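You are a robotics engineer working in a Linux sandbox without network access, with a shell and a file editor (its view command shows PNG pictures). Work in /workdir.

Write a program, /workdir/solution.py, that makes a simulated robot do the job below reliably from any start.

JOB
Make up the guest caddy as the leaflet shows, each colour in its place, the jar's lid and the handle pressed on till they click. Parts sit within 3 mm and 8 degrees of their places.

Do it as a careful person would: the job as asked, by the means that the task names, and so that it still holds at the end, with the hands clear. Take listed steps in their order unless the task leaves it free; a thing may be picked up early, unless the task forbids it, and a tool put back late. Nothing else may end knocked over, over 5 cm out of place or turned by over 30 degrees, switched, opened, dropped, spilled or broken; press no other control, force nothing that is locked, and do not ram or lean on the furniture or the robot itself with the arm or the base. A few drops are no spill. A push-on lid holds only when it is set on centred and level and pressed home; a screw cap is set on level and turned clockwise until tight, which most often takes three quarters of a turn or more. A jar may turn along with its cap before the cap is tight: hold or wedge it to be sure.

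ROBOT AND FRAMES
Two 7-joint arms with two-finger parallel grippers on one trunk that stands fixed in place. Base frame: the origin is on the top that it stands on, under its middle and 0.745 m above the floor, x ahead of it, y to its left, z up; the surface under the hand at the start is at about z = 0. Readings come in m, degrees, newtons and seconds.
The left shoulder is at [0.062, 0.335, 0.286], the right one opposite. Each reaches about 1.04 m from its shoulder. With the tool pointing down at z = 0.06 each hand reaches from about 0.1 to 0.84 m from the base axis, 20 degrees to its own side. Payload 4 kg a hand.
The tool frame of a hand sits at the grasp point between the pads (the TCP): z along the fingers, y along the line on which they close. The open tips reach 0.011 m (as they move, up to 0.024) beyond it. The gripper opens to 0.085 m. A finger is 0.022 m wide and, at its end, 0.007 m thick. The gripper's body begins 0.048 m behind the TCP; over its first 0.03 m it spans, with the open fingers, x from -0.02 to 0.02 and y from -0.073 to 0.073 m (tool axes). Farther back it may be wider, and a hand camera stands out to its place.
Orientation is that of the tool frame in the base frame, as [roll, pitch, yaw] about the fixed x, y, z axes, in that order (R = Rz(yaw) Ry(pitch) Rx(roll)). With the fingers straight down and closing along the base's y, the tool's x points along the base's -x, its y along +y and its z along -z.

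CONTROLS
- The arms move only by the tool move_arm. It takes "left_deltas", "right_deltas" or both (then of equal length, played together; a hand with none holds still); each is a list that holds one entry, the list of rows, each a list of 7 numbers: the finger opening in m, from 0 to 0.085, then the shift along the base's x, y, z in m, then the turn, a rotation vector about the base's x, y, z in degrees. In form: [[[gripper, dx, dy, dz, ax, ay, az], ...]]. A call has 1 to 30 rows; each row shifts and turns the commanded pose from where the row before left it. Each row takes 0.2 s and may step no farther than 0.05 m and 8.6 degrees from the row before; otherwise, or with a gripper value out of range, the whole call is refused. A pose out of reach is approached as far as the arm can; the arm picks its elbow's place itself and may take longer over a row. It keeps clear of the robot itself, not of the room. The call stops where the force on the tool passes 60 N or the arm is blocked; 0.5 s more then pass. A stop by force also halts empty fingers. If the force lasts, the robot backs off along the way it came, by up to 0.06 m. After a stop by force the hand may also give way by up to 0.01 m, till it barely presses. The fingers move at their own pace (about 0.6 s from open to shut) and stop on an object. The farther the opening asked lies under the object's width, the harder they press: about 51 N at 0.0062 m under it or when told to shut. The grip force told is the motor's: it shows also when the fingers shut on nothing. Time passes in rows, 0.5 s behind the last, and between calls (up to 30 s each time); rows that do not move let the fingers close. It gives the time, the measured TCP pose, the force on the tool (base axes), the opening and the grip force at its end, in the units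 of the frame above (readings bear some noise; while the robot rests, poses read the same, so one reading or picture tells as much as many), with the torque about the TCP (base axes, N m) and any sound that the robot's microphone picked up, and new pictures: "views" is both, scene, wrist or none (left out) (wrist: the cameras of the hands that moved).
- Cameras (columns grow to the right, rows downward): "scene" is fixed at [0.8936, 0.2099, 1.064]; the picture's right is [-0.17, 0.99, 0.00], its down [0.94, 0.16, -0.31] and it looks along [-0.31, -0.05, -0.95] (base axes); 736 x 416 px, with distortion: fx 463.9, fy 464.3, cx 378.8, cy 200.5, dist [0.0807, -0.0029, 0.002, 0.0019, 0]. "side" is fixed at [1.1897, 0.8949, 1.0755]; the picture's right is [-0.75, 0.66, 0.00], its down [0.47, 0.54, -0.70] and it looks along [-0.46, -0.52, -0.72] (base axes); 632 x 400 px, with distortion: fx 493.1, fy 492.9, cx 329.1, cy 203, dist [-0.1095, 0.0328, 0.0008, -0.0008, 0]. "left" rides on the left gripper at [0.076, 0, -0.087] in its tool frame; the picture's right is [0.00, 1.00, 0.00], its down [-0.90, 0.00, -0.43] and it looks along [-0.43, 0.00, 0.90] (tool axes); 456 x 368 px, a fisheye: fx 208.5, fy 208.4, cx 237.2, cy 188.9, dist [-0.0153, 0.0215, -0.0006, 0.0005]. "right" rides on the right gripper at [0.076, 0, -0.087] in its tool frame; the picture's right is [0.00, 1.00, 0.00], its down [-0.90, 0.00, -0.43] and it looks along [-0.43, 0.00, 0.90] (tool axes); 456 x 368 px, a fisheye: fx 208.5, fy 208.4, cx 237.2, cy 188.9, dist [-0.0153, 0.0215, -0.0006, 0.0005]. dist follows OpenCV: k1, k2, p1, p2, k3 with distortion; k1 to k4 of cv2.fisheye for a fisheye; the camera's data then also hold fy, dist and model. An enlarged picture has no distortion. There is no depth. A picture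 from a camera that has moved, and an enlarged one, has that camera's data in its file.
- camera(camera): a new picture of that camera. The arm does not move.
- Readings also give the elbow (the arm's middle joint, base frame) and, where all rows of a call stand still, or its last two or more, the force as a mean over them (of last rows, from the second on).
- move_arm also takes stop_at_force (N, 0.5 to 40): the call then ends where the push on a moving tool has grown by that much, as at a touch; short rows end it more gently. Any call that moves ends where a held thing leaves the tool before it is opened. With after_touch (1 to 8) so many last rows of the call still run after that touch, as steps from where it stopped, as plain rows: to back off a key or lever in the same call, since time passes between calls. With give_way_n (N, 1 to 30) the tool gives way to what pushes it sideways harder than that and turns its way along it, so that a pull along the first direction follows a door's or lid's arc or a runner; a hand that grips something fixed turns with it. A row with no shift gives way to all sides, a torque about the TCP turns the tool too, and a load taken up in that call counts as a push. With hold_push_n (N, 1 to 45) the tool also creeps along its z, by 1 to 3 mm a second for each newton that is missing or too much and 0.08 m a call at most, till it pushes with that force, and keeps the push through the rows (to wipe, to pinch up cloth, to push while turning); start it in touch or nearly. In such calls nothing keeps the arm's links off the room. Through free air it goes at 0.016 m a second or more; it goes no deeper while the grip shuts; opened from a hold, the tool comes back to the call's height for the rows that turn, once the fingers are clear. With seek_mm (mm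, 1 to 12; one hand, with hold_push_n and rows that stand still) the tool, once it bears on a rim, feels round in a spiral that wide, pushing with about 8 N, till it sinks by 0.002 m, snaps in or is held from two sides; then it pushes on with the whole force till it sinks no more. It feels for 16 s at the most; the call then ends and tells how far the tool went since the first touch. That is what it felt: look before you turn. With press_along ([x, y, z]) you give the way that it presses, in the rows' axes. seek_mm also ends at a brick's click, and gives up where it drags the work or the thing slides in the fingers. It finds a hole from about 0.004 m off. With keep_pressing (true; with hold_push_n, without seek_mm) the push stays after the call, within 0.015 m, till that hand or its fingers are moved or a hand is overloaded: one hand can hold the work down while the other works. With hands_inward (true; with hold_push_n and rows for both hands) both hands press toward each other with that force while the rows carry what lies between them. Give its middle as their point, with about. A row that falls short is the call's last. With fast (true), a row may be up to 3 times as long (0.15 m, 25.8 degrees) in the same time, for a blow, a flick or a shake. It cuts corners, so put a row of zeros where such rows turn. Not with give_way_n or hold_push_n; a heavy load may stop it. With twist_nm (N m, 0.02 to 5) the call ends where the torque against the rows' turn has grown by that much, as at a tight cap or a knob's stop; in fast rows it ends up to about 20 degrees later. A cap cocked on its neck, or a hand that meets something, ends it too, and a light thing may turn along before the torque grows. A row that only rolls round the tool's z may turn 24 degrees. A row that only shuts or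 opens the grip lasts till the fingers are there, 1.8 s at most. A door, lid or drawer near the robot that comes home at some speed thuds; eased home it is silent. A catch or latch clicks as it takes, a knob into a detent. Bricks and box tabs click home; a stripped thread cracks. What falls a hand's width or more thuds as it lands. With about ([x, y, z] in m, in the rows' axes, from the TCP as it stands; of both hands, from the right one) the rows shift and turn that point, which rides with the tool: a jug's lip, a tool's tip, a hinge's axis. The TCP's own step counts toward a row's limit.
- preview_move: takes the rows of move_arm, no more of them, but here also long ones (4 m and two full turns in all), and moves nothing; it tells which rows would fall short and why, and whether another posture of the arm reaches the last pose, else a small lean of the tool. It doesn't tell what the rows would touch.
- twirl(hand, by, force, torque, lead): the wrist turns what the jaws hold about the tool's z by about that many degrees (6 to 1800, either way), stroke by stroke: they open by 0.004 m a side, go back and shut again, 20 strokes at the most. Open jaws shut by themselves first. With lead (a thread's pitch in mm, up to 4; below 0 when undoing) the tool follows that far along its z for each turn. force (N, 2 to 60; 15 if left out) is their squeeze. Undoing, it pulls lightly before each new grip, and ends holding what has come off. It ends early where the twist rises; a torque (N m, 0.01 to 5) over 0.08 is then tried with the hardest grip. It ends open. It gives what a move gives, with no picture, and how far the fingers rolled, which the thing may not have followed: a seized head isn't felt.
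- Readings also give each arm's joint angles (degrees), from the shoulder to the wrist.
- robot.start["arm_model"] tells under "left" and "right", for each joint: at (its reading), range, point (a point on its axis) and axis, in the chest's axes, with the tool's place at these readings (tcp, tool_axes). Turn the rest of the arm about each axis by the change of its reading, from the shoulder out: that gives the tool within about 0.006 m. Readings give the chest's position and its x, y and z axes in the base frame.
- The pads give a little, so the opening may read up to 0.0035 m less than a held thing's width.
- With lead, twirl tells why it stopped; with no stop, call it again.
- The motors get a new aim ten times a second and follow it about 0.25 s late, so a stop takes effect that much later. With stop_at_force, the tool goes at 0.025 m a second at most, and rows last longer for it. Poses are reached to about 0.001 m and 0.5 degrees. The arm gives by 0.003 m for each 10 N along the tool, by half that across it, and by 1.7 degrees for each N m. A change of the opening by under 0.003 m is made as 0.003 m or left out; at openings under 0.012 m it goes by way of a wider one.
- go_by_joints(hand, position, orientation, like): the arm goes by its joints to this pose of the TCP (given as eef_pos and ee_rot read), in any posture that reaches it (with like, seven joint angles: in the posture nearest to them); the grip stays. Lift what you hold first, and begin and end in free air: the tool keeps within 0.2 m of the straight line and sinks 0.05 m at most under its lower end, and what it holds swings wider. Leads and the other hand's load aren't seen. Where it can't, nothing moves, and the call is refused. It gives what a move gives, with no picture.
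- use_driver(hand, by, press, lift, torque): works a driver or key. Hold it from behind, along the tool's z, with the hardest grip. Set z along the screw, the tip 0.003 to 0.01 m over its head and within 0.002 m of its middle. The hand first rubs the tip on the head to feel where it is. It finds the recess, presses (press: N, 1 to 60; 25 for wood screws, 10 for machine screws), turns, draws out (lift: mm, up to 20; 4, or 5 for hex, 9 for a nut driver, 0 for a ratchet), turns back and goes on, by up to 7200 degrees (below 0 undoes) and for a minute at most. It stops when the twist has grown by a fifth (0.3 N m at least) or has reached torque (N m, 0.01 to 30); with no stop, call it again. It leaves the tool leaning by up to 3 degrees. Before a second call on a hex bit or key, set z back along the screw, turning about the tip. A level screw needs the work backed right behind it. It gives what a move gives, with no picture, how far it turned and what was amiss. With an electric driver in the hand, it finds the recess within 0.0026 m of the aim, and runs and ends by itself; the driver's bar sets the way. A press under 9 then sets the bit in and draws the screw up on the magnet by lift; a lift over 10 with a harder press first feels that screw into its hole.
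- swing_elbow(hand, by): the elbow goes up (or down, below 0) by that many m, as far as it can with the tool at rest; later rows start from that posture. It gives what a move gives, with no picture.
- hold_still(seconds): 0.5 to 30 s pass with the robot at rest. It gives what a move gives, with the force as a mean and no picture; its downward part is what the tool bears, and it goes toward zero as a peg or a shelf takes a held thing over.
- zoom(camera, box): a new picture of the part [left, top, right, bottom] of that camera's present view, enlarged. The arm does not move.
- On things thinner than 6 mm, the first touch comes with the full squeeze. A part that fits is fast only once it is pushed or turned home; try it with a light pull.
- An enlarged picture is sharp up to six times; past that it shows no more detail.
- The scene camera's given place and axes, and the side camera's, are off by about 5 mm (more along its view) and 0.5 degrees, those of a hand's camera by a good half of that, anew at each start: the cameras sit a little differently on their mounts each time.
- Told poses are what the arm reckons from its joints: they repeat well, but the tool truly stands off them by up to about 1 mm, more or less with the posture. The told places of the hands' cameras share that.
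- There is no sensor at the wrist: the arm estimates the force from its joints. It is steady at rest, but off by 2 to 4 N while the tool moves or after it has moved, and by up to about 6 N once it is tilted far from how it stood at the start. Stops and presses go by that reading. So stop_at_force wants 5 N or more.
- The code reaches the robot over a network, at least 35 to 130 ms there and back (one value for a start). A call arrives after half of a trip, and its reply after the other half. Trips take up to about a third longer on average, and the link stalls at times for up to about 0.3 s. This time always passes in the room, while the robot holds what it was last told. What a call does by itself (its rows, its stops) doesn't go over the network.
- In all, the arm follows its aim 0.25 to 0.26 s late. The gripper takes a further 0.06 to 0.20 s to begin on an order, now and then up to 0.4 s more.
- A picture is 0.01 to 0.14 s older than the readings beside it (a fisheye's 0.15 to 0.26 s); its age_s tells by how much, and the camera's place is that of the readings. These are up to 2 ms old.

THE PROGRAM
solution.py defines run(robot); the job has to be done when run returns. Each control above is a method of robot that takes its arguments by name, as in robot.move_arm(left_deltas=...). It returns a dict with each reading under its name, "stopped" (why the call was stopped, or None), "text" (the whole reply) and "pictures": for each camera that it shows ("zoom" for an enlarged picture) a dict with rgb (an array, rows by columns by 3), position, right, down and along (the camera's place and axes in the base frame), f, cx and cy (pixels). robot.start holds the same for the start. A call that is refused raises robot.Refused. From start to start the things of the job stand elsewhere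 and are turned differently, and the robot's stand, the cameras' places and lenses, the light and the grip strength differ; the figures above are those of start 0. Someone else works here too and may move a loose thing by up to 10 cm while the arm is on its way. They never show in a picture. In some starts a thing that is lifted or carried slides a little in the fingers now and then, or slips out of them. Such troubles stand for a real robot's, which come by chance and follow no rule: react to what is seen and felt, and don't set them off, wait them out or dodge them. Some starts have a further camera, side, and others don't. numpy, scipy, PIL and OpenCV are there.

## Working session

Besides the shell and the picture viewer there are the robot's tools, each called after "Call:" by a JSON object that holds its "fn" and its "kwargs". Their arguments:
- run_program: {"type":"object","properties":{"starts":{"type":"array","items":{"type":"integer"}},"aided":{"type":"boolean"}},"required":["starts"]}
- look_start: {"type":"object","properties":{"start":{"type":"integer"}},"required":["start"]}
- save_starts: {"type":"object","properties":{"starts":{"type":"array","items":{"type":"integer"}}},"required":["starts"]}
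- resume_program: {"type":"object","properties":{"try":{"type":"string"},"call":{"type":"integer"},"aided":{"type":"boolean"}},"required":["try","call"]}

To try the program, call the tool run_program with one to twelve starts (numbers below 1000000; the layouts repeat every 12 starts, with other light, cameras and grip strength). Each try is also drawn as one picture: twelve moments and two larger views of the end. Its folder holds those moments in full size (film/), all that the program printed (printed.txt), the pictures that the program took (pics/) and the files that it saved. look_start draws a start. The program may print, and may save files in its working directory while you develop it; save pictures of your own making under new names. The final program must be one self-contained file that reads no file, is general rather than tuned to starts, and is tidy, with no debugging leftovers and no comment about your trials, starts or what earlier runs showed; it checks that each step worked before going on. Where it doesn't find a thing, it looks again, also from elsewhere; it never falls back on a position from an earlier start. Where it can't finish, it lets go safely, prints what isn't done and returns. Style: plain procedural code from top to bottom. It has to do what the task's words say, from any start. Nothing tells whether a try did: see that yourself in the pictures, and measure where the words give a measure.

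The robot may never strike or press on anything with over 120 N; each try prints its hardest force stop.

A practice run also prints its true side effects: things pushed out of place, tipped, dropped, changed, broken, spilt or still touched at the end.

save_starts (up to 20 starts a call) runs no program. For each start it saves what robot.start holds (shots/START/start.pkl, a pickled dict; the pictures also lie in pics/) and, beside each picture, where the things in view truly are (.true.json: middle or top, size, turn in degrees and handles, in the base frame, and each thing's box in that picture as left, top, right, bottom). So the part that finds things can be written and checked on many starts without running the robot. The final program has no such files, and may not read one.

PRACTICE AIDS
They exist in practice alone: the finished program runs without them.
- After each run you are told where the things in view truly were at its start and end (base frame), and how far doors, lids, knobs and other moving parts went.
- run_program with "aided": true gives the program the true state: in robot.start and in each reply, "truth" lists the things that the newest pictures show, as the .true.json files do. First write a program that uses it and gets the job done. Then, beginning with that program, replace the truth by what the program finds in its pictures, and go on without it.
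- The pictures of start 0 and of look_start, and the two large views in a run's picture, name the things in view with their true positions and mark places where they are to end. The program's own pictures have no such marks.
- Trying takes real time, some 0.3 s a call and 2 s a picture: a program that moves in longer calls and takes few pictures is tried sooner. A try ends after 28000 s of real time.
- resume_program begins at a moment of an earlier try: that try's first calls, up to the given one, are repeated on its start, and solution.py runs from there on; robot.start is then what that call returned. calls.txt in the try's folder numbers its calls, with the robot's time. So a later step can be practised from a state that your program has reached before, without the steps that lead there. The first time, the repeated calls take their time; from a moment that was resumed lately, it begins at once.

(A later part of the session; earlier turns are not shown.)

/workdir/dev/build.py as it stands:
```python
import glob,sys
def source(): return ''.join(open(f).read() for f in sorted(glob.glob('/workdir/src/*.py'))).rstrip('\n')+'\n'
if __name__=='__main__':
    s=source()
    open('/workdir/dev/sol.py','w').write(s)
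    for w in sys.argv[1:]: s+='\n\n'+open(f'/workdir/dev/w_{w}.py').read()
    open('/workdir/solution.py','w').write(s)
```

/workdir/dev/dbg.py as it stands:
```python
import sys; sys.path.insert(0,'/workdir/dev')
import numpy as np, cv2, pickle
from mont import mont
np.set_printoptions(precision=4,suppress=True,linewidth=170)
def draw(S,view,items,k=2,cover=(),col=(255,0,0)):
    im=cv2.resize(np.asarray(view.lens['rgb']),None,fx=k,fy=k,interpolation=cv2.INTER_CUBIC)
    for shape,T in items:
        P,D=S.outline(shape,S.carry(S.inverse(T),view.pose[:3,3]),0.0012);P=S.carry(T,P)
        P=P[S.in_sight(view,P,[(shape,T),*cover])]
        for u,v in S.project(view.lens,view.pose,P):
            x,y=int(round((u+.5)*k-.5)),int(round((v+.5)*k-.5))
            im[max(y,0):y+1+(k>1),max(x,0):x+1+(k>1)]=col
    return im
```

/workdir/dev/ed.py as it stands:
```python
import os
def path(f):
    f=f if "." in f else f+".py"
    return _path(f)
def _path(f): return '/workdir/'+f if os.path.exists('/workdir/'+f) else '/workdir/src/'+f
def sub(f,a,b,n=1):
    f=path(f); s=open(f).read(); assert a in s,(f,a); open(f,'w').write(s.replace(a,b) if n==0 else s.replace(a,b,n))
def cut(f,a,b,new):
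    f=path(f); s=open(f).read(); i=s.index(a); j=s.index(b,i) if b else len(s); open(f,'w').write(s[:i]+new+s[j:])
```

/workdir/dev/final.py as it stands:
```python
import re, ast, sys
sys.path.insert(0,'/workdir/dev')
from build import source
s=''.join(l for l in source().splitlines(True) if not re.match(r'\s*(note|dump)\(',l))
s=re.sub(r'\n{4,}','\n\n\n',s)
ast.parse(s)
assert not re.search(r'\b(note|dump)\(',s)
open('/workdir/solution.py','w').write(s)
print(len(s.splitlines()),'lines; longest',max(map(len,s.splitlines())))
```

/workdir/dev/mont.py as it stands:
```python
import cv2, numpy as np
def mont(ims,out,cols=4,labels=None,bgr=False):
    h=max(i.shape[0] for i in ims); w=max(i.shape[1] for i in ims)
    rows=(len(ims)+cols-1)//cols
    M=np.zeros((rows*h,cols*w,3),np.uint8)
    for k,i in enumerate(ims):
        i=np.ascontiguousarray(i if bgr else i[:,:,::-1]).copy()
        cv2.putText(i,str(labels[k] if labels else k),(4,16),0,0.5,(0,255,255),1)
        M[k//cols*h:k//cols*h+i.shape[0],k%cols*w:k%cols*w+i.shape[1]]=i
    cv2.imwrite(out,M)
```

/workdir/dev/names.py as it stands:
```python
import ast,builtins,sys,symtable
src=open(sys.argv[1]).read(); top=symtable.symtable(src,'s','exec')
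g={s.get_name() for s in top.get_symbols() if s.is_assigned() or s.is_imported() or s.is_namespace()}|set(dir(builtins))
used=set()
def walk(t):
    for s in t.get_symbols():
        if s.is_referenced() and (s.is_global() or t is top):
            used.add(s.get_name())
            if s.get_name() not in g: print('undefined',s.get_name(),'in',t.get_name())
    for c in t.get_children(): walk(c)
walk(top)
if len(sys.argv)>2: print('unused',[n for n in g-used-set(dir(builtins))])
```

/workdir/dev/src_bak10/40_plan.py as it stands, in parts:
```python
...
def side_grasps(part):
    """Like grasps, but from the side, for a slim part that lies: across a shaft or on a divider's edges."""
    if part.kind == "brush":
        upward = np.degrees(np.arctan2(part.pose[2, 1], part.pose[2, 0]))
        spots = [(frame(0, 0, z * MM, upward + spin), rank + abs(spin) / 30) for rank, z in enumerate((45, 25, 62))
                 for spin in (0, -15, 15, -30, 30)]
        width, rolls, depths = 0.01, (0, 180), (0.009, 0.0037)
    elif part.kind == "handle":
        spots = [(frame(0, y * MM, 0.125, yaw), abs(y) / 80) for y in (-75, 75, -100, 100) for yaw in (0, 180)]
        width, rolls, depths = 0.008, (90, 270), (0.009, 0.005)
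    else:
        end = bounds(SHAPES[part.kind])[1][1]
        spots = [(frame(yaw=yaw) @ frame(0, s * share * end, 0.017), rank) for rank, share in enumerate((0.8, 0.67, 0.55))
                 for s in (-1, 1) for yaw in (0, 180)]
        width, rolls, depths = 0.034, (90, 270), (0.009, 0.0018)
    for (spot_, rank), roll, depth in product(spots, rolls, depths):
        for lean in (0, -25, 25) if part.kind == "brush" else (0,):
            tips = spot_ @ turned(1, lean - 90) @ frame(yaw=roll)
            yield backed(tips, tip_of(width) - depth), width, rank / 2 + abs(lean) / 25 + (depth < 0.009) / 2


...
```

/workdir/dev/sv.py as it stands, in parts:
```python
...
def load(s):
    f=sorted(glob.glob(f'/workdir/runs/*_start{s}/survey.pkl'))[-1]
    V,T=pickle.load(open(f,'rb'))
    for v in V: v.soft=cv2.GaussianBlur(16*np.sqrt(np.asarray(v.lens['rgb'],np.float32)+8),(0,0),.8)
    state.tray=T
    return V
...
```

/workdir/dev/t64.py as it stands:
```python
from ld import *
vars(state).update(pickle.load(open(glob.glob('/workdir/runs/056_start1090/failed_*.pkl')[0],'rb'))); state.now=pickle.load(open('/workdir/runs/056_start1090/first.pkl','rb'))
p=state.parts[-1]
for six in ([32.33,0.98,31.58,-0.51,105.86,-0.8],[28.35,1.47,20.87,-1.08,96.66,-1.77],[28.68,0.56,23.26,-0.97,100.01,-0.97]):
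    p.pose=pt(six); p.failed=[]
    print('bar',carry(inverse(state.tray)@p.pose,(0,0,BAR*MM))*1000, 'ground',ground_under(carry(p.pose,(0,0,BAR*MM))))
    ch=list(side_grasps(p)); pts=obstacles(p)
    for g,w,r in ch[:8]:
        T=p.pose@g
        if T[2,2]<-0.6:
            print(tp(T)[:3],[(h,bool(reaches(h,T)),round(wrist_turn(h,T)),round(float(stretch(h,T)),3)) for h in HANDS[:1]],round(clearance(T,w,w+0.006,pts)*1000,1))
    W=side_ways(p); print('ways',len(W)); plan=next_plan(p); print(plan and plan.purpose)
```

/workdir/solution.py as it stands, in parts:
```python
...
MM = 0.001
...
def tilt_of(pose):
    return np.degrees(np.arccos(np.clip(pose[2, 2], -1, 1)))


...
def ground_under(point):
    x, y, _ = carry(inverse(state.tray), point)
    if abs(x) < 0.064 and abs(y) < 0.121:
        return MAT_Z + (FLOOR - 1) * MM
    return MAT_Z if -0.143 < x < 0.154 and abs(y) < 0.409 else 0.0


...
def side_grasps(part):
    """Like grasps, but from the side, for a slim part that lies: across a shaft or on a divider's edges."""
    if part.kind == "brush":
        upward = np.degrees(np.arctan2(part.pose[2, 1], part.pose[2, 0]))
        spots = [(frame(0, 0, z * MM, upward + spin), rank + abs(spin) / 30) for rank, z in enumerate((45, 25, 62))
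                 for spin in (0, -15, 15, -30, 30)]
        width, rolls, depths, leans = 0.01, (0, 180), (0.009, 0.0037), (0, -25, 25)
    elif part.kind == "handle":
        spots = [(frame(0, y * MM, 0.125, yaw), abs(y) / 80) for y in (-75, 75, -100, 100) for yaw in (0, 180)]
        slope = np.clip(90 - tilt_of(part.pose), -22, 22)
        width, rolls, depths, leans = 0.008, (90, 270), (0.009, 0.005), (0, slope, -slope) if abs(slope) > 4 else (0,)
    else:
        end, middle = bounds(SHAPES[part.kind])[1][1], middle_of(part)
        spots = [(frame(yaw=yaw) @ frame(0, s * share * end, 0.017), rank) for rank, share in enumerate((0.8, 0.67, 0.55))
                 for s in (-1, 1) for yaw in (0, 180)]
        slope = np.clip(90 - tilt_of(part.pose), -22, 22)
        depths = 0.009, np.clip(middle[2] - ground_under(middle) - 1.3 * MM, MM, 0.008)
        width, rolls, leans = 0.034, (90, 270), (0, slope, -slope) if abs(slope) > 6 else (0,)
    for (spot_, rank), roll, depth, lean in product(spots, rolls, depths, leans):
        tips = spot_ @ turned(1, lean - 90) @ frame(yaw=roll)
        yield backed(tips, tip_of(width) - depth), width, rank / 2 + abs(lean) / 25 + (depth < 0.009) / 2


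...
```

```bash
cd /workdir/dev; python3 - <<'EOF'
from ed import *
sub('40_plan','''        slope = np.clip(90 - tilt_of(part.pose), -22, 22)
        width, rolls, depths, leans = 0.008, (90, 270), (0.009, 0.005), (0, slope, -slope) if abs(slope) > 4 else (0,)
''','''        width, rolls, depths = 0.008, (90, 270), (0.009, 0.005)
''')
sub('40_plan','''        slope = np.clip(90 - tilt_of(part.pose), -22, 22)
        depths = 0.009, np.clip(middle[2] - ground_under(middle) - 1.3 * MM, MM, 0.008)
        width, rolls, leans = 0.034, (90, 270), (0, slope, -slope) if abs(slope) > 6 else (0,)
''','''        width, rolls, depths = 0.034, (90, 270), (0.009, np.clip(middle[2] - ground_under(middle) - 1.3 * MM, MM, 0.008))
''')
sub('40_plan','''divider's edges."""
    if part.kind == "brush":
''','''divider's edges."""
    slope = np.clip(90 - tilt_of(part.pose), -22, 22)
    leans = (0, slope, -slope) if abs(slope) > 5 else (0,)
    if part.kind == "brush":
''')
EOF
python3 build.py log >/dev/null; timeout 300 python3 t64.py | grep -v "^\["; cd ..; rm -rf dev/src_bak13; cp -r src dev/src_bak13; python3 dev/final.py; python3 dev/names.py solution.py; cp solution.py dev/final_057.py; wc solution.py; grep -n "note(\|dump(\|open(\|pickle\|truth" solution.py; python3 -c "import solution"; head -40 solution.py
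```

```text
bar [153.53   0.35  -2.85] ground 0.012
ways 0
None
bar [153.49   0.29   6.26] ground 0.012
ways 12
offer
bar [152.76   0.33   1.35] ground 0.012
ways 0
None
2356 lines; longest 146
  2356  15538 115759 solution.py
"""Makes up the guest caddy in the order of its leaflet.

Every part has a small model of its edges. The parts are found by colour, measured by fitting
the model to enlarged pictures, measured again in the hand, and lowered in under force watch.
The tray's frame has its origin on the mat under the tray's middle, x toward the front row,
y along the tray. A part's frame has its origin in the middle of its underside.
"""
from contextlib import suppress
from functools import cache
from itertools import accumulate, product
from types import SimpleNamespace

import cv2
import numpy as np
from scipy.ndimage import map_coordinates
from scipy.optimize import least_squares
from scipy.spatial import cKDTree
from scipy.spatial.transform import Rotation

MM = 0.001
DEG = np.pi / 180
UP = np.array([0.0, 0.0, 1.0])
HANDS = ("left", "right")
SHOULDER = {"left": np.array([0.062, 0.335, 0.286]), "right": np.array([0.062, -0.335, 0.286])}
UPPER_ARM, FOREARM, HAND_LENGTH = 0.421, 0.314, 0.307
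ARM_REACH = 0.705
OPEN = 0.085
MAT_Z = 0.012
FLOOR, BAR = 6, 126  # mm: the tray's floor above the mat, the handle's bar above its feet

state = SimpleNamespace()


class Stuck(Exception):
    """The job cannot go on."""


# ---------------------------------------------------------------- frames

def frame(x=0.0, y=0.0, z=0.0, yaw=0.0):
```

Call:
{"fn": "run_program", "kwargs": {"starts": [73,74,75,76,77,78,79,80,81,82]}}

```text
start 73: the program ran to its end; ended at 1298 s after 846 calls; force stops 0; side effects: none; picture: runs/057_start73/film.png
truly, at the start (base frame, m): long divider middle [0.668, 0.21, 0.029], turned 90.0 degrees; short divider middle [0.605, -0.045, 0.029], turned 90.0 degrees; short divider middle [0.605, 0.465, 0.029], turned 90.0 degrees; bottle block middle [0.528, 0.003, 0.034], turned 28.0 degrees; bottle block middle [0.437, 0.415, 0.034], turned 90.0 degrees; toothbrush block middle [0.521, -0.177, 0.034], turned 138.0 degrees; soap dish middle [0.625, -0.183, 0.034], turned -145.0 degrees; lavender soap middle [0.668, -0.016, 0.023], turned 37.0 degrees; travel shampoo bottle middle [0.652, -0.09, 0.054], turned 173.0 degrees; travel conditioner bottle middle [0.438, 0.595, 0.054], turned 166.0 degrees; travel body wash bottle middle [0.45, -0.119, 0.054], turned 58.0 degrees; travel lotion bottle middle [0.567, -0.076, 0.054], turned -40.0 degrees; travel toothbrush middle [0.428, 0.554, 0.076], turned 90.0 degrees; travel toothbrush middle [0.478, 0.602, 0.076], turned 90.0 degrees; bath cap carton middle [0.437, 0.502, 0.047], turned 90.0 degrees; nail kit carton middle [0.522, 0.406, 0.047], turned 90.0 degrees
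truly, at the end (base frame, m): long divider middle [0.545, 0.211, 0.035], turned 90.0 degrees; short divider middle [0.545, 0.178, 0.035], turned 180.0 degrees; short divider middle [0.545, 0.244, 0.035], turned 0.0 degrees; bottle block middle [0.512, 0.132, 0.04], turned 90.0 degrees; bottle block middle [0.512, 0.289, 0.04], turned 90.0 degrees; toothbrush block middle [0.511, 0.211, 0.04], turned 90.0 degrees; soap dish middle [0.579, 0.133, 0.04], turned -90.0 degrees; lavender soap middle [0.579, 0.133, 0.067], turned -90.0 degrees; travel shampoo bottle middle [0.512, 0.112, 0.06], turned 177.0 degrees; travel conditioner bottle middle [0.512, 0.153, 0.06], turned -178.0 degrees; travel body wash bottle middle [0.512, 0.269, 0.06], turned 56.0 degrees; travel lotion bottle middle [0.512, 0.309, 0.06], turned -40.0 degrees; travel toothbrush middle [0.514, 0.195, 0.082], turned 91.0 degrees; travel toothbrush middle [0.514, 0.226, 0.082], turned 90.0 degrees; bath cap carton middle [0.578, 0.269, 0.053], turned 90.0 degrees; nail kit carton middle [0.579, 0.309, 0.053], turned 90.0 degrees

start 74: the program ran to its end; ended at 1372 s after 883 calls; force stops 0; side effects: none; picture: runs/057_start74/film.png
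truly, at the start (base frame, m): long divider middle [0.55, -0.041, 0.029], turned 45.0 degrees; short divider middle [0.325, -0.177, 0.029], turned 45.0 degrees; short divider middle [0.686, 0.184, 0.029], turned 45.0 degrees; bottle block middle [0.242, -0.023, 0.034], turned 45.0 degrees; bottle block middle [0.572, 0.325, 0.034], turned 59.0 degrees; toothbrush block middle [0.171, -0.093, 0.034], turned 45.0 degrees; soap dish middle [0.295, -0.09, 0.034], turned 45.0 degrees; lavender soap middle [0.356, -0.235, 0.023], turned 93.0 degrees; travel shampoo bottle middle [0.316, -0.298, 0.054], turned 28.0 degrees; travel conditioner bottle middle [0.771, 0.259, 0.054], turned -121.0 degrees; travel body wash bottle middle [0.188, -0.163, 0.054], turned 76.0 degrees; travel lotion bottle middle [0.267, -0.177, 0.054], turned -179.0 degrees; travel toothbrush middle [0.624, 0.372, 0.076], turned 45.0 degrees; travel toothbrush middle [0.693, 0.371, 0.076], turned 45.0 degrees; bath cap carton middle [0.784, 0.175, 0.047], turned -132.0 degrees; nail kit carton middle [0.585, 0.201, 0.047], turned 45.0 degrees
truly, at the end (base frame, m): long divider middle [0.463, 0.045, 0.035], turned 45.0 degrees; short divider middle [0.44, 0.022, 0.035], turned 135.0 degrees; short divider middle [0.487, 0.069, 0.035], turned -45.0 degrees; bottle block middle [0.384, 0.013, 0.04], turned 46.0 degrees; bottle block middle [0.496, 0.125, 0.04], turned 45.0 degrees; toothbrush block middle [0.44, 0.07, 0.04], turned 45.0 degrees; soap dish middle [0.432, -0.035, 0.04], turned 45.0 degrees; lavender soap middle [0.432, -0.034, 0.067], turned 45.0 degrees; travel shampoo bottle middle [0.37, -0.002, 0.06], turned 28.0 degrees; travel conditioner bottle middle [0.398, 0.028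, 0.06], turned -120.0 degrees; travel body wash bottle middle [0.481, 0.109, 0.06], turned 77.0 degrees; travel lotion bottle middle [0.51, 0.14, 0.06], turned -176.0 degrees; travel toothbrush middle [0.432, 0.058, 0.082], turned 47.0 degrees; travel toothbrush middle [0.452, 0.078, 0.082], turned 44.0 degrees; bath cap carton middle [0.528, 0.062, 0.053], turned -135.0 degrees; nail kit carton middle [0.558, 0.092, 0.053], turned 45.0 degrees

start 75: the program ran to its end; ended at 1333 s after 874 calls; force stops 0; side effects: none; picture: runs/057_start75/film.png
truly, at the start (base frame, m): long divider middle [0.668, 0.21, 0.029], turned 90.0 degrees; short divider middle [0.605, -0.045, 0.029], turned 90.0 degrees; short divider middle [0.605, 0.465, 0.029], turned 90.0 degrees; bottle block middle [0.437, 0.005, 0.034], turned 90.0 degrees; bottle block middle [0.437, 0.415, 0.034], turned 90.0 degrees; toothbrush block middle [0.437, -0.095, 0.034], turned 90.0 degrees; soap dish middle [0.539, -0.016, 0.034], turned 1.0 degrees; lavender soap middle [0.667, -0.11, 0.023], turned 110.0 degrees; travel shampoo bottle middle [0.547, -0.142, 0.054], turned -136.0 degrees; travel conditioner bottle middle [0.595, 0.607, 0.054], turned -160.0 degrees; travel body wash bottle middle [0.461, -0.181, 0.054], turned 178.0 degrees; travel lotion bottle middle [0.617, -0.183, 0.054], turned 138.0 degrees; travel toothbrush middle [0.428, 0.554, 0.076], turned 90.0 degrees; travel toothbrush middle [0.478, 0.602, 0.076], turned 90.0 degrees; bath cap carton middle [0.437, 0.502, 0.047], turned 90.0 degrees; nail kit carton middle [0.658, 0.401, 0.047], turned -69.0 degrees
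truly, at the end (base frame, m): long divider middle [0.545, 0.21, 0.035], turned 90.0 degrees; short divider middle [0.545, 0.176, 0.035], turned 180.0 degrees; short divider middle [0.545, 0.242, 0.035], turned 0.0 degrees; bottle block middle [0.512, 0.131, 0.04], turned 90.0 degrees; bottle block middle [0.512, 0.287, 0.04], turned 91.0 degrees; toothbrush block middle [0.51, 0.209, 0.04], turned 89.0 degrees; soap dish middle [0.58, 0.131, 0.04], turned 91.0 degrees; lavender soap middle [0.579, 0.13, 0.067], turned 90.0 degrees; travel shampoo bottle middle [0.513, 0.11, 0.06], turned -137.0 degrees; travel conditioner bottle middle [0.512, 0.152, 0.06], turned -161.0 degrees; travel body wash bottle middle [0.512, 0.267, 0.06], turned 178.0 degrees; travel lotion bottle middle [0.512, 0.308, 0.06], turned 135.0 degrees; travel toothbrush middle [0.513, 0.195, 0.082], turned 89.0 degrees; travel toothbrush middle [0.513, 0.224, 0.082], turned 89.0 degrees; bath cap carton middle [0.579, 0.268, 0.053], turned 90.0 degrees; nail kit carton middle [0.579, 0.308, 0.053], turned -90.0 degrees

start 76: the program ran to its end; ended at 1387 s after 892 calls; force stops 0; side effects: none; picture: runs/057_start76/film.png
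truly, at the start (base frame, m): long divider middle [0.668, 0.21, 0.029], turned 90.0 degrees; short divider middle [0.605, -0.045, 0.029], turned 90.0 degrees; short divider middle [0.605, 0.465, 0.029], turned 90.0 degrees; bottle block middle [0.437, 0.005, 0.034], turned 90.0 degrees; bottle block middle [0.437, 0.415, 0.034], turned 90.0 degrees; toothbrush block middle [0.537, -0.102, 0.034], turned -94.0 degrees; soap dish middle [0.522, -0.005, 0.034], turned 90.0 degrees; lavender soap middle [0.676, -0.089, 0.023], turned -129.0 degrees; travel shampoo bottle middle [0.673, -0.013, 0.054], turned 43.0 degrees; travel conditioner bottle middle [0.548, 0.567, 0.054], turned -172.0 degrees; travel body wash bottle middle [0.595, -0.17, 0.054], turned 135.0 degrees; travel lotion bottle middle [0.472, -0.165, 0.054], turned 118.0 degrees; travel toothbrush middle [0.428, 0.554, 0.076], turned 90.0 degrees; travel toothbrush middle [0.478, 0.602, 0.076], turned 90.0 degrees; bath cap carton middle [0.437, 0.502, 0.047], turned 90.0 degrees; nail kit carton middle [0.65, 0.439, 0.047], turned 6.0 degrees
truly, at the end (base frame, m): long divider middle [0.546, 0.21, 0.035], turned 90.0 degrees; short divider middle [0.546, 0.176, 0.035], turned -180.0 degrees; short divider middle [0.546, 0.243, 0.035], turned 180.0 degrees; bottle block middle [0.512, 0.131, 0.04], turned 90.0 degrees; bottle block middle [0.512, 0.288, 0.04], turned 90.0 degrees; toothbrush block middle [0.511, 0.21, 0.04], turned -90.0 degrees; soap dish middle [0.58, 0.131, 0.04], turned 90.0 degrees; lavender soap middle [0.58, 0.131, 0.067], turned 90.0 degrees; travel shampoo bottle middle [0.513, 0.11, 0.06], turned 48.0 degrees; travel conditioner bottle middle [0.513, 0.152, 0.06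], turned -152.0 degrees; travel body wash bottle middle [0.512, 0.267, 0.06], turned 138.0 degrees; travel lotion bottle middle [0.512, 0.309, 0.06], turned 117.0 degrees; travel toothbrush middle [0.514, 0.195, 0.082], turned 89.0 degrees; travel toothbrush middle [0.514, 0.225, 0.082], turned 90.0 degrees; bath cap carton middle [0.58, 0.268, 0.053], turned 90.0 degrees; nail kit carton middle [0.579, 0.31, 0.053], turned 90.0 degrees

start 77: the program ran to its end; ended at 1338 s after 835 calls; force stops 0; side effects: none; picture: runs/057_start77/film.png
truly, at the start (base frame, m): long divider middle [0.585, -0.076, 0.029], turned 45.0 degrees; short divider middle [0.361, -0.212, 0.029], turned 45.0 degrees; short divider middle [0.721, 0.148, 0.029], turned 45.0 degrees; bottle block middle [0.277, -0.058, 0.034], turned 45.0 degrees; bottle block middle [0.567, 0.232, 0.034], turned 45.0 degrees; toothbrush block middle [0.206, -0.129, 0.034], turned 45.0 degrees; soap dish middle [0.33, -0.125, 0.034], turned 45.0 degrees; lavender soap middle [0.4, -0.29, 0.023], turned -113.0 degrees; travel shampoo bottle middle [0.272, -0.254, 0.054], turned -49.0 degrees; travel conditioner bottle middle [0.702, 0.289, 0.054], turned 145.0 degrees; travel body wash bottle middle [0.195, -0.201, 0.054], turned -110.0 degrees; travel lotion bottle middle [0.329, -0.322, 0.054], turned 169.0 degrees; travel toothbrush middle [0.659, 0.337, 0.076], turned 45.0 degrees; travel toothbrush middle [0.728, 0.335, 0.076], turned 45.0 degrees; bath cap carton middle [0.629, 0.293, 0.047], turned 45.0 degrees; nail kit carton middle [0.621, 0.165, 0.047], turned 45.0 degrees
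truly, at the end (base frame, m): long divider middle [0.499, 0.01, 0.035], turned 45.0 degrees; short divider middle [0.476, -0.013, 0.035], turned -45.0 degrees; short divider middle [0.523, 0.033, 0.035], turned -45.0 degrees; bottle block middle [0.42, -0.021, 0.04], turned 46.0 degrees; bottle block middle [0.531, 0.09, 0.04], turned 45.0 degrees; toothbrush block middle [0.475, 0.035, 0.04], turned 43.0 degrees; soap dish middle [0.468, -0.07, 0.04], turned 45.0 degrees; lavender soap middle [0.468, -0.068, 0.067], turned -135.0 degrees; travel shampoo bottle middle [0.406, -0.036, 0.06], turned -49.0 degrees; travel conditioner bottle middle [0.434, -0.006, 0.06], turned 145.0 degrees; travel body wash bottle middle [0.517, 0.075, 0.06], turned -113.0 degrees; travel lotion bottle middle [0.545, 0.104, 0.06], turned 168.0 degrees; travel toothbrush middle [0.466, 0.023, 0.082], turned 45.0 degrees; travel toothbrush middle [0.488, 0.044, 0.082], turned 44.0 degrees; bath cap carton middle [0.564, 0.028, 0.053], turned 45.0 degrees; nail kit carton middle [0.593, 0.057, 0.053], turned 45.0 degrees

start 78: the program ran to its end; ended at 1521 s after 944 calls; force stops 0; side effects: none; picture: runs/057_start78/film.png
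truly, at the start (base frame, m): long divider middle [0.55, -0.041, 0.029], turned 45.0 degrees; short divider middle [0.325, -0.177, 0.029], turned 45.0 degrees; short divider middle [0.686, 0.184, 0.029], turned 45.0 degrees; bottle block middle [0.242, -0.023, 0.034], turned 45.0 degrees; bottle block middle [0.532, 0.267, 0.034], turned 45.0 degrees; toothbrush block middle [0.171, -0.093, 0.034], turned 45.0 degrees; soap dish middle [0.295, -0.09, 0.034], turned 45.0 degrees; lavender soap middle [0.378, -0.209, 0.023], turned 45.0 degrees; travel shampoo bottle middle [0.161, -0.168, 0.054], turned 1.0 degrees; travel conditioner bottle middle [0.73, 0.327, 0.054], turned -147.0 degrees; travel body wash bottle middle [0.318, -0.236, 0.054], turned 119.0 degrees; travel lotion bottle middle [0.231, -0.127, 0.054], turned 11.0 degrees; travel toothbrush middle [0.624, 0.372, 0.076], turned 45.0 degrees; travel toothbrush middle [0.693, 0.371, 0.076], turned 45.0 degrees; bath cap carton middle [0.593, 0.329, 0.047], turned 45.0 degrees; nail kit carton middle [0.694, 0.12, 0.047], turned -46.0 degrees
truly, at the end (base frame, m): long divider middle [0.463, 0.045, 0.035], turned 45.0 degrees; short divider middle [0.44, 0.021, 0.035], turned 135.0 degrees; short divider middle [0.487, 0.068, 0.035], turned 135.0 degrees; bottle block middle [0.384, 0.012, 0.04], turned 46.0 degrees; bottle block middle [0.495, 0.124, 0.04], turned 46.0 degrees; toothbrush block middle [0.439, 0.069, 0.04], turned -135.0 degrees; soap dish middle [0.433, -0.034, 0.04], turned -135.0 degrees; lavender soap middle [0.433, -0.034, 0.067], turned 45.0 degrees; travel shampoo bottle middle [0.37, -0.002, 0.06], turned -2.0 degrees; travel conditioner bottle middle [0.398, 0.026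, 0.06], turned 169.0 degrees; travel body wash bottle middle [0.481, 0.109, 0.06], turned 118.0 degrees; travel lotion bottle middle [0.509, 0.138, 0.06], turned 13.0 degrees; travel toothbrush middle [0.431, 0.056, 0.082], turned 44.0 degrees; travel toothbrush middle [0.452, 0.077, 0.082], turned 44.0 degrees; bath cap carton middle [0.526, 0.062, 0.053], turned 45.0 degrees; nail kit carton middle [0.556, 0.09, 0.053], turned 44.0 degrees

start 79: the program ran to its end; ended at 1370 s after 874 calls; force stops 0; side effects: none; picture: runs/057_start79/film.png
truly, at the start (base frame, m): long divider middle [0.668, 0.21, 0.029], turned 90.0 degrees; short divider middle [0.605, -0.045, 0.029], turned 90.0 degrees; short divider middle [0.605, 0.465, 0.029], turned 90.0 degrees; bottle block middle [0.437, 0.005, 0.034], turned 90.0 degrees; bottle block middle [0.437, 0.415, 0.034], turned 90.0 degrees; toothbrush block middle [0.602, -0.171, 0.034], turned -110.0 degrees; soap dish middle [0.522, -0.005, 0.034], turned 90.0 degrees; lavender soap middle [0.66, -0.083, 0.023], turned 73.0 degrees; travel shampoo bottle middle [0.52, -0.185, 0.054], turned 163.0 degrees; travel conditioner bottle middle [0.555, 0.579, 0.054], turned 122.0 degrees; travel body wash bottle middle [0.479, -0.119, 0.054], turned 125.0 degrees; travel lotion bottle middle [0.525, -0.095, 0.054], turned 90.0 degrees; travel toothbrush middle [0.428, 0.554, 0.076], turned 90.0 degrees; travel toothbrush middle [0.478, 0.602, 0.076], turned 90.0 degrees; bath cap carton middle [0.516, 0.402, 0.047], turned 130.0 degrees; nail kit carton middle [0.671, 0.527, 0.047], turned -114.0 degrees
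truly, at the end (base frame, m): long divider middle [0.546, 0.21, 0.035], turned 90.0 degrees; short divider middle [0.545, 0.177, 0.035], turned -180.0 degrees; short divider middle [0.546, 0.242, 0.035], turned 0.0 degrees; bottle block middle [0.512, 0.132, 0.04], turned 90.0 degrees; bottle block middle [0.511, 0.288, 0.04], turned -89.0 degrees; toothbrush block middle [0.51, 0.21, 0.04], turned 90.0 degrees; soap dish middle [0.579, 0.131, 0.04], turned 90.0 degrees; lavender soap middle [0.579, 0.132, 0.067], turned -90.0 degrees; travel shampoo bottle middle [0.512, 0.111, 0.06], turned 168.0 degrees; travel conditioner bottle middle [0.512, 0.154, 0.06], turned 123.0 degrees; travel body wash bottle middle [0.512, 0.267, 0.06], turned 127.0 degrees; travel lotion bottle middle [0.511, 0.309, 0.06], turned 93.0 degrees; travel toothbrush middle [0.513, 0.195, 0.082], turned 92.0 degrees; travel toothbrush middle [0.513, 0.225, 0.082], turned 90.0 degrees; bath cap carton middle [0.579, 0.267, 0.053], turned 90.0 degrees; nail kit carton middle [0.579, 0.309, 0.053], turned -90.0 degrees

start 80: the program ran to its end; ended at 1264 s after 824 calls; force stops 0; side effects: none; picture: runs/057_start80/film.png
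truly, at the start (base frame, m): long divider middle [0.668, 0.21, 0.029], turned 90.0 degrees; short divider middle [0.605, -0.045, 0.029], turned 90.0 degrees; short divider middle [0.605, 0.465, 0.029], turned 90.0 degrees; bottle block middle [0.437, 0.005, 0.034], turned 90.0 degrees; bottle block middle [0.437, 0.415, 0.034], turned 90.0 degrees; toothbrush block middle [0.457, -0.091, 0.034], turned -88.0 degrees; soap dish middle [0.522, -0.005, 0.034], turned 90.0 degrees; lavender soap middle [0.528, -0.18, 0.023], turned 149.0 degrees; travel shampoo bottle middle [0.687, -0.146, 0.054], turned -48.0 degrees; travel conditioner bottle middle [0.566, 0.595, 0.054], turned -85.0 degrees; travel body wash bottle middle [0.408, -0.153, 0.054], turned 125.0 degrees; travel lotion bottle middle [0.652, -0.095, 0.054], turned 178.0 degrees; travel toothbrush middle [0.428, 0.554, 0.076], turned 90.0 degrees; travel toothbrush middle [0.478, 0.602, 0.076], turned 90.0 degrees; bath cap carton middle [0.437, 0.502, 0.047], turned 90.0 degrees; nail kit carton middle [0.56, 0.429, 0.047], turned -179.0 degrees
truly, at the end (base frame, m): long divider middle [0.545, 0.209, 0.035], turned 90.0 degrees; short divider middle [0.545, 0.177, 0.035], turned 180.0 degrees; short divider middle [0.545, 0.243, 0.035], turned 180.0 degrees; bottle block middle [0.512, 0.132, 0.04], turned 90.0 degrees; bottle block middle [0.512, 0.288, 0.04], turned 90.0 degrees; toothbrush block middle [0.511, 0.21, 0.04], turned -90.0 degrees; soap dish middle [0.58, 0.131, 0.04], turned 90.0 degrees; lavender soap middle [0.58, 0.131, 0.067], turned 90.0 degrees; travel shampoo bottle middle [0.512, 0.111, 0.06], turned -49.0 degrees; travel conditioner bottle middle [0.512, 0.153,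 0.06], turned -87.0 degrees; travel body wash bottle middle [0.513, 0.267, 0.06], turned 127.0 degrees; travel lotion bottle middle [0.512, 0.308, 0.06], turned 176.0 degrees; travel toothbrush middle [0.514, 0.194, 0.082], turned 90.0 degrees; travel toothbrush middle [0.514, 0.224, 0.082], turned 89.0 degrees; bath cap carton middle [0.578, 0.267, 0.053], turned 90.0 degrees; nail kit carton middle [0.579, 0.31, 0.053], turned -90.0 degrees

start 81: the program ran to its end; ended at 1458 s after 913 calls; force stops 0; side effects: none; picture: runs/057_start81/film.png
truly, at the start (base frame, m): long divider middle [0.668, 0.21, 0.029], turned 90.0 degrees; short divider middle [0.605, -0.045, 0.029], turned 90.0 degrees; short divider middle [0.605, 0.465, 0.029], turned 90.0 degrees; bottle block middle [0.437, 0.005, 0.034], turned 90.0 degrees; bottle block middle [0.437, 0.415, 0.034], turned 90.0 degrees; toothbrush block middle [0.46, -0.09, 0.034], turned -1.0 degrees; soap dish middle [0.522, -0.005, 0.034], turned 90.0 degrees; lavender soap middle [0.67, -0.085, 0.023], turned -88.0 degrees; travel shampoo bottle middle [0.513, -0.171, 0.054], turned 9.0 degrees; travel conditioner bottle middle [0.619, 0.601, 0.054], turned -84.0 degrees; travel body wash bottle middle [0.362, -0.166, 0.014], turned -88.0 degrees; travel lotion bottle middle [0.613, -0.147, 0.054], turned -30.0 degrees; travel toothbrush middle [0.428, 0.554, 0.076], turned 90.0 degrees; travel toothbrush middle [0.478, 0.602, 0.076], turned 90.0 degrees; bath cap carton middle [0.65, 0.538, 0.047], turned 171.0 degrees; nail kit carton middle [0.665, 0.388, 0.047], turned 92.0 degrees
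truly, at the end (base frame, m): long divider middle [0.545, 0.21, 0.035], turned 90.0 degrees; short divider middle [0.545, 0.177, 0.035], turned -180.0 degrees; short divider middle [0.545, 0.243, 0.035], turned 0.0 degrees; bottle block middle [0.511, 0.132, 0.04], turned 89.0 degrees; bottle block middle [0.511, 0.288, 0.04], turned 91.0 degrees; toothbrush block middle [0.511, 0.21, 0.04], turned -89.0 degrees; soap dish middle [0.578, 0.132, 0.04], turned 90.0 degrees; lavender soap middle [0.579, 0.132, 0.067], turned 90.0 degrees; travel shampoo bottle middle [0.51, 0.112, 0.06], turned 11.0 degrees; travel conditioner bottle middle [0.511, 0.153, 0.06], turned -84.0 degrees; travel body wash bottle middle [0.512, 0.267, 0.06], turned 73.0 degrees; travel lotion bottle middle [0.511, 0.308, 0.06], turned -42.0 degrees; travel toothbrush middle [0.515, 0.195, 0.082], turned 91.0 degrees; travel toothbrush middle [0.514, 0.226, 0.082], turned 90.0 degrees; bath cap carton middle [0.579, 0.268, 0.053], turned 91.0 degrees; nail kit carton middle [0.578, 0.31, 0.053], turned 90.0 degrees

start 82: the program ran to its end; ended at 1219 s after 808 calls; force stops 0; side effects: none; picture: runs/057_start82/film.png
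truly, at the start (base frame, m): long divider middle [0.668, 0.21, 0.029], turned 90.0 degrees; short divider middle [0.605, -0.045, 0.029], turned 90.0 degrees; short divider middle [0.605, 0.465, 0.029], turned 90.0 degrees; bottle block middle [0.437, 0.005, 0.034], turned 90.0 degrees; bottle block middle [0.437, 0.415, 0.034], turned 90.0 degrees; toothbrush block middle [0.437, -0.095, 0.034], turned 90.0 degrees; soap dish middle [0.522, -0.005, 0.034], turned 90.0 degrees; lavender soap middle [0.687, -0.092, 0.023], turned 106.0 degrees; travel shampoo bottle middle [0.553, -0.162, 0.054], turned -78.0 degrees; travel conditioner bottle middle [0.681, 0.546, 0.054], turned -112.0 degrees; travel body wash bottle middle [0.437, -0.172, 0.054], turned 90.0 degrees; travel lotion bottle middle [0.525, -0.095, 0.054], turned 90.0 degrees; travel toothbrush middle [0.428, 0.554, 0.076], turned 90.0 degrees; travel toothbrush middle [0.478, 0.602, 0.076], turned 90.0 degrees; bath cap carton middle [0.437, 0.502, 0.047], turned 90.0 degrees; nail kit carton middle [0.522, 0.406, 0.047], turned 90.0 degrees
truly, at the end (base frame, m): long divider middle [0.546, 0.21, 0.035], turned 90.0 degrees; short divider middle [0.545, 0.177, 0.035], turned 180.0 degrees; short divider middle [0.545, 0.243, 0.035], turned -180.0 degrees; bottle block middle [0.512, 0.132, 0.04], turned 90.0 degrees; bottle block middle [0.512, 0.287, 0.04], turned 90.0 degrees; toothbrush block middle [0.511, 0.209, 0.04], turned 90.0 degrees; soap dish middle [0.579, 0.13, 0.04], turned 90.0 degrees; lavender soap middle [0.579, 0.131, 0.067], turned 90.0 degrees; travel shampoo bottle middle [0.512, 0.111, 0.06], turned -77.0 degrees; travel conditioner bottle middle [0.512, 0.153, 0.06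], turned -115.0 degrees; travel body wash bottle middle [0.512, 0.267, 0.06], turned 90.0 degrees; travel lotion bottle middle [0.511, 0.308, 0.06], turned 86.0 degrees; travel toothbrush middle [0.514, 0.193, 0.082], turned 90.0 degrees; travel toothbrush middle [0.514, 0.224, 0.082], turned 90.0 degrees; bath cap carton middle [0.579, 0.269, 0.053], turned 90.0 degrees; nail kit carton middle [0.579, 0.31, 0.053], turned 90.0 degrees
```

```bash
cd /workdir; for r in runs/057_*; do echo "$r: $(cat $r/printed.txt | head -5)"; done; cd dev; python3 ends.py 057; cat ends.py
```

```text
runs/057_start73: 
runs/057_start74: 
runs/057_start75: 
runs/057_start76: 
runs/057_start77: 
runs/057_start78: 
runs/057_start79: 
runs/057_start80: 
runs/057_start81: 
runs/057_start82: 
"""ends.py NNN: the last hand-camera picture of each run -> dev/a.png"""
import glob,sys,os,cv2,numpy as np
ims=[]
for d in sorted(glob.glob(f'/workdir/runs/{sys.argv[1]}_start*'),key=lambda d:int(d.split('start')[1])):
    f=sorted(glob.glob(d+'/film/*.png'))[-1]; im=cv2.imread(f)
    hsv=cv2.cvtColor(im,cv2.COLOR_BGR2HSV).astype(int)
    m=(abs(hsv[...,0]-138)<12)&(hsv[...,1]>45)&(hsv[...,2]>120)
    n,l,st,c=cv2.connectedComponentsWithStats(m.astype(np.uint8)); k=1+st[1:,4].argmax(); x,y=c[k].astype(int)
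    r=int(np.sqrt(st[k,4])*4.6); x+=int(r*.45); y-=int(r*.3)
    im=cv2.copyMakeBorder(im,r,r,r,r,0)[y+r//4:y+2*r-r//4,x:x+2*r]
    im=cv2.resize(im,(400,300),interpolation=cv2.INTER_CUBIC); cv2.putText(im,d.split('_')[-1],(4,18),0,.6,(0,255,255),2); ims.append(im)
while len(ims)%4: ims.append(ims[0]*0)
cv2.imwrite('/workdir/dev/a.png',np.vstack([np.hstack(ims[i:i+4]) for i in range(0,len(ims),4)]))Traceback (most recent call last):
  File "/workdir/dev/ends.py", line 8, in <module>
    n,l,st,c=cv2.connectedComponentsWithStats(m.astype(np.uint8)); k=1+st[1:,4].argmax(); x,y=c[k].astype(int)
                                                                       ~~~~~~~~~~~~~~~^^
ValueError: attempt to get argmax of an empty sequence
```

```bash
cd /workdir; ls runs/057_start73 runs/057_start73/film; ls runs/057_start73/pics | tail -14; tail -5 runs/057_start73/calls.txt | cut -c1-250; for r in runs/057_*; do echo "$r snaps: $(grep -c -i 'snap\|click' $r/calls.txt) slips: $(grep -c 'left the tool' $r/calls.txt) thud: $(grep -c -i 'thud' $r/calls.txt) crack: $(grep -c -i 'crack' $r/calls.txt)"; done
```

```text
runs/057_start73:
calls.txt
film
film.png
pics
printed.txt
solution.py

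runs/057_start73/film:
00_0s.png
01_41s.png
02_98s.png
03_143s.png
04_197s.png
05_310s.png
06_430s.png
07_664s.png
08_782s.png
09_914s.png
10_1126s.png
11_1298s.png
878_zoom.json
878_zoom.png
898_zoom.json
898_zoom.png
899_zoom.json
899_zoom.png
900_zoom.json
900_zoom.png
901_zoom.json
901_zoom.png
902_zoom.json
902_zoom.png
903_zoom.json
903_zoom.png
842 1290.5 s zoom
843 1290.7 s zoom
844 1290.9 s zoom
845 1294.5 s move_arm
846 1298.1 s move_arm
runs/057_start73 snaps: 0 slips: 0 thud: 0 crack: 0
runs/057_start74 snaps: 0 slips: 0 thud: 0 crack: 0
runs/057_start75 snaps: 0 slips: 0 thud: 0 crack: 0
runs/057_start76 snaps: 0 slips: 0 thud: 0 crack: 0
runs/057_start77 snaps: 0 slips: 0 thud: 0 crack: 0
runs/057_start78 snaps: 0 slips: 0 thud: 0 crack: 0
runs/057_start79 snaps: 0 slips: 0 thud: 0 crack: 0
runs/057_start80 snaps: 0 slips: 0 thud: 0 crack: 0
runs/057_start81 snaps: 0 slips: 0 thud: 0 crack: 0
runs/057_start82 snaps: 0 slips: 0 thud: 0 crack: 0
```

```bash
cd /workdir; python3 - <<'EOF'
import glob,cv2,sys,numpy as np
sys.path.insert(0,'dev')
from mont import mont
ims=[];names=[];sc=[]
for d in sorted(glob.glob('runs/057_start*')):
    f=sorted(glob.glob(d+'/pics/*.png'),key=lambda f:int(f.split('/')[-1].split('_')[0]))[-6]
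    ims.append(cv2.resize(cv2.imread(f),(456,456))); names.append(d[-7:])
    sc.append(cv2.imread(sorted(glob.glob(d+'/film/*.png'))[-1]))
mont(ims,'dev/a.png',4,names,bgr=True)
print([s.shape for s in sc])
EOF
grep -n "clicks" solution.py
```

```text
[(400, 640, 3), (400, 640, 3), (400, 640, 3), (400, 640, 3), (400, 640, 3), (400, 640, 3), (400, 640, 3), (400, 640, 3), (400, 640, 3), (400, 640, 3)]
376:    """Calls one of the robot's controls. Keeps its readings and counts the clicks that it heard."""
379:    state.clicks += any(sound in reply["text"].partition("heard:")[2] for sound in ("snap", "click"))
2165:    state.clicks = 0
2177:    """Presses on the part's middle with shut fingers, harder and harder, till it clicks or bottoms out.
2196:        if force[2] > (30 if part.kind not in CLICKS else 8 if state.clicks else 52):
2214:        if state.clicks if part.kind in CLICKS else proud < 2 * MM:
2284:    state.robot, state.now, state.working, state.clicks = robot, dict(robot.start), None, 0
```

View /workdir/dev/a.png

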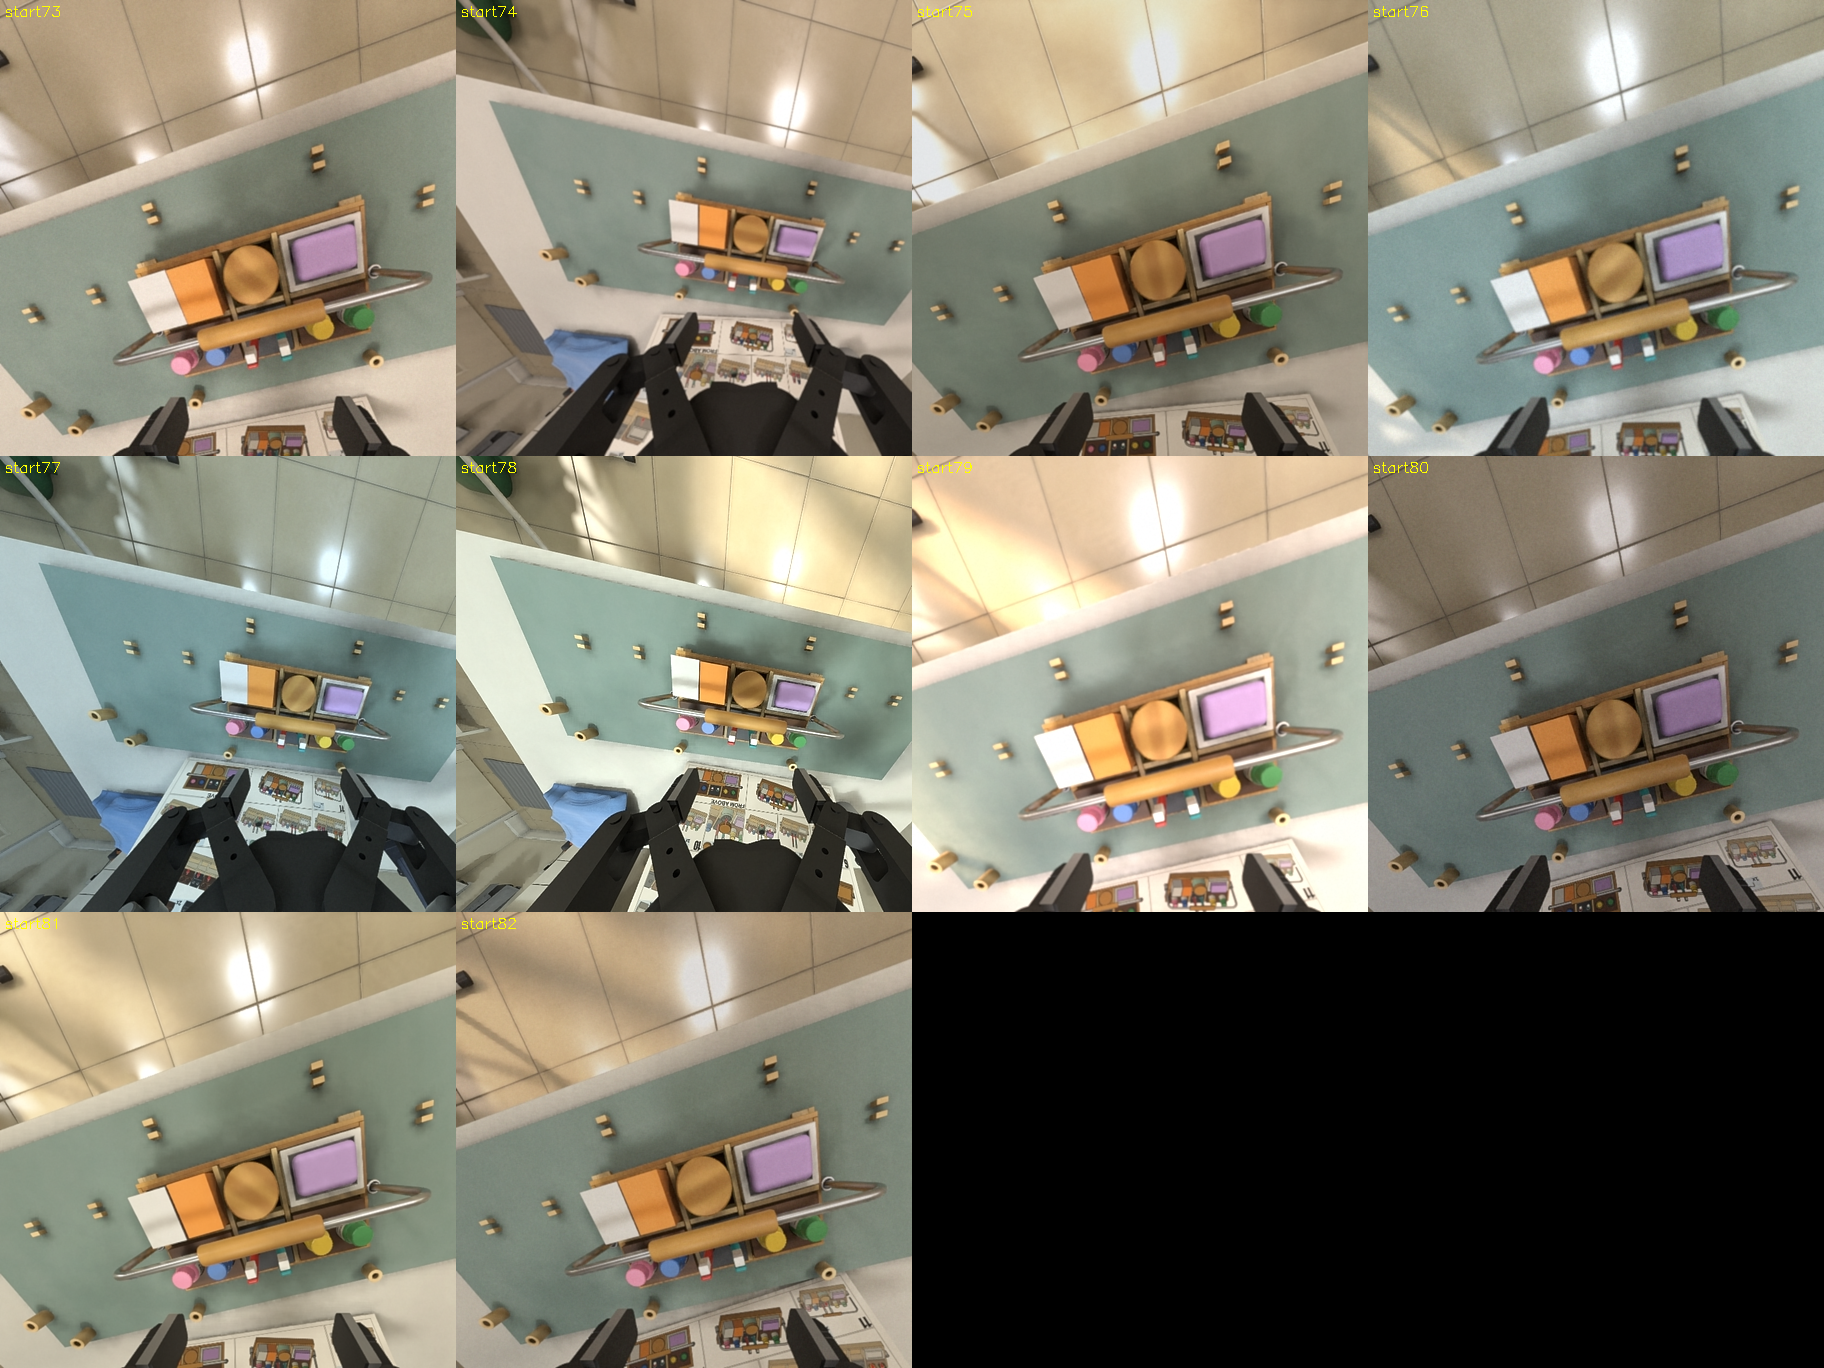

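```bash
cd /workdir; python3 - <<'EOF'
import glob,json,sys,cv2,numpy as np
sys.path.insert(0,'dev')
from mont import mont
ims=[];names=[]
for d in sorted(glob.glob('runs/057_start*')):
    fs=sorted(glob.glob(d+'/pics/*_zoom.json'),key=lambda f:int(f.split('/')[-1].split('_')[0]))
    out=[]
    for f in fs:
        j=json.load(open(f)); n=int(f.split('/')[-1].split('_')[0])
        if j['position'][2]<0.8 and j['f']<400 and j['position'][2]>0.30 and n>95: out.append((n,round(j['f']),round(j['position'][2],3)))
    print(d[-7:],out)
EOF
```

```text
start73 [(559, 324, 0.3), (589, 326, 0.301), (845, 221, 0.311), (898, 218, 0.312)]
start74 [(619, 320, 0.302), (650, 319, 0.301), (889, 136, 0.312), (936, 136, 0.312)]
start75 [(566, 311, 0.301), (600, 312, 0.302), (878, 210, 0.312), (927, 211, 0.312)]
start76 [(636, 315, 0.3), (670, 314, 0.301), (896, 214, 0.312), (947, 213, 0.312)]
start77 [(572, 328, 0.301), (606, 330, 0.302), (833, 137, 0.312), (887, 137, 0.312)]
start78 [(609, 317, 0.301), (638, 318, 0.301), (951, 135, 0.312), (999, 135, 0.312)]
start79 [(620, 317, 0.301), (650, 315, 0.301), (879, 213, 0.311), (928, 214, 0.312)]
start80 [(568, 312, 0.301), (600, 312, 0.302), (833, 211, 0.312), (879, 210, 0.312)]
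start81 [(648, 320, 0.301), (679, 321, 0.301), (914, 214, 0.312), (967, 215, 0.312)]
start82 [(534, 314, 0.302), (568, 313, 0.302), (812, 211, 0.311), (861, 210, 0.312)]
```

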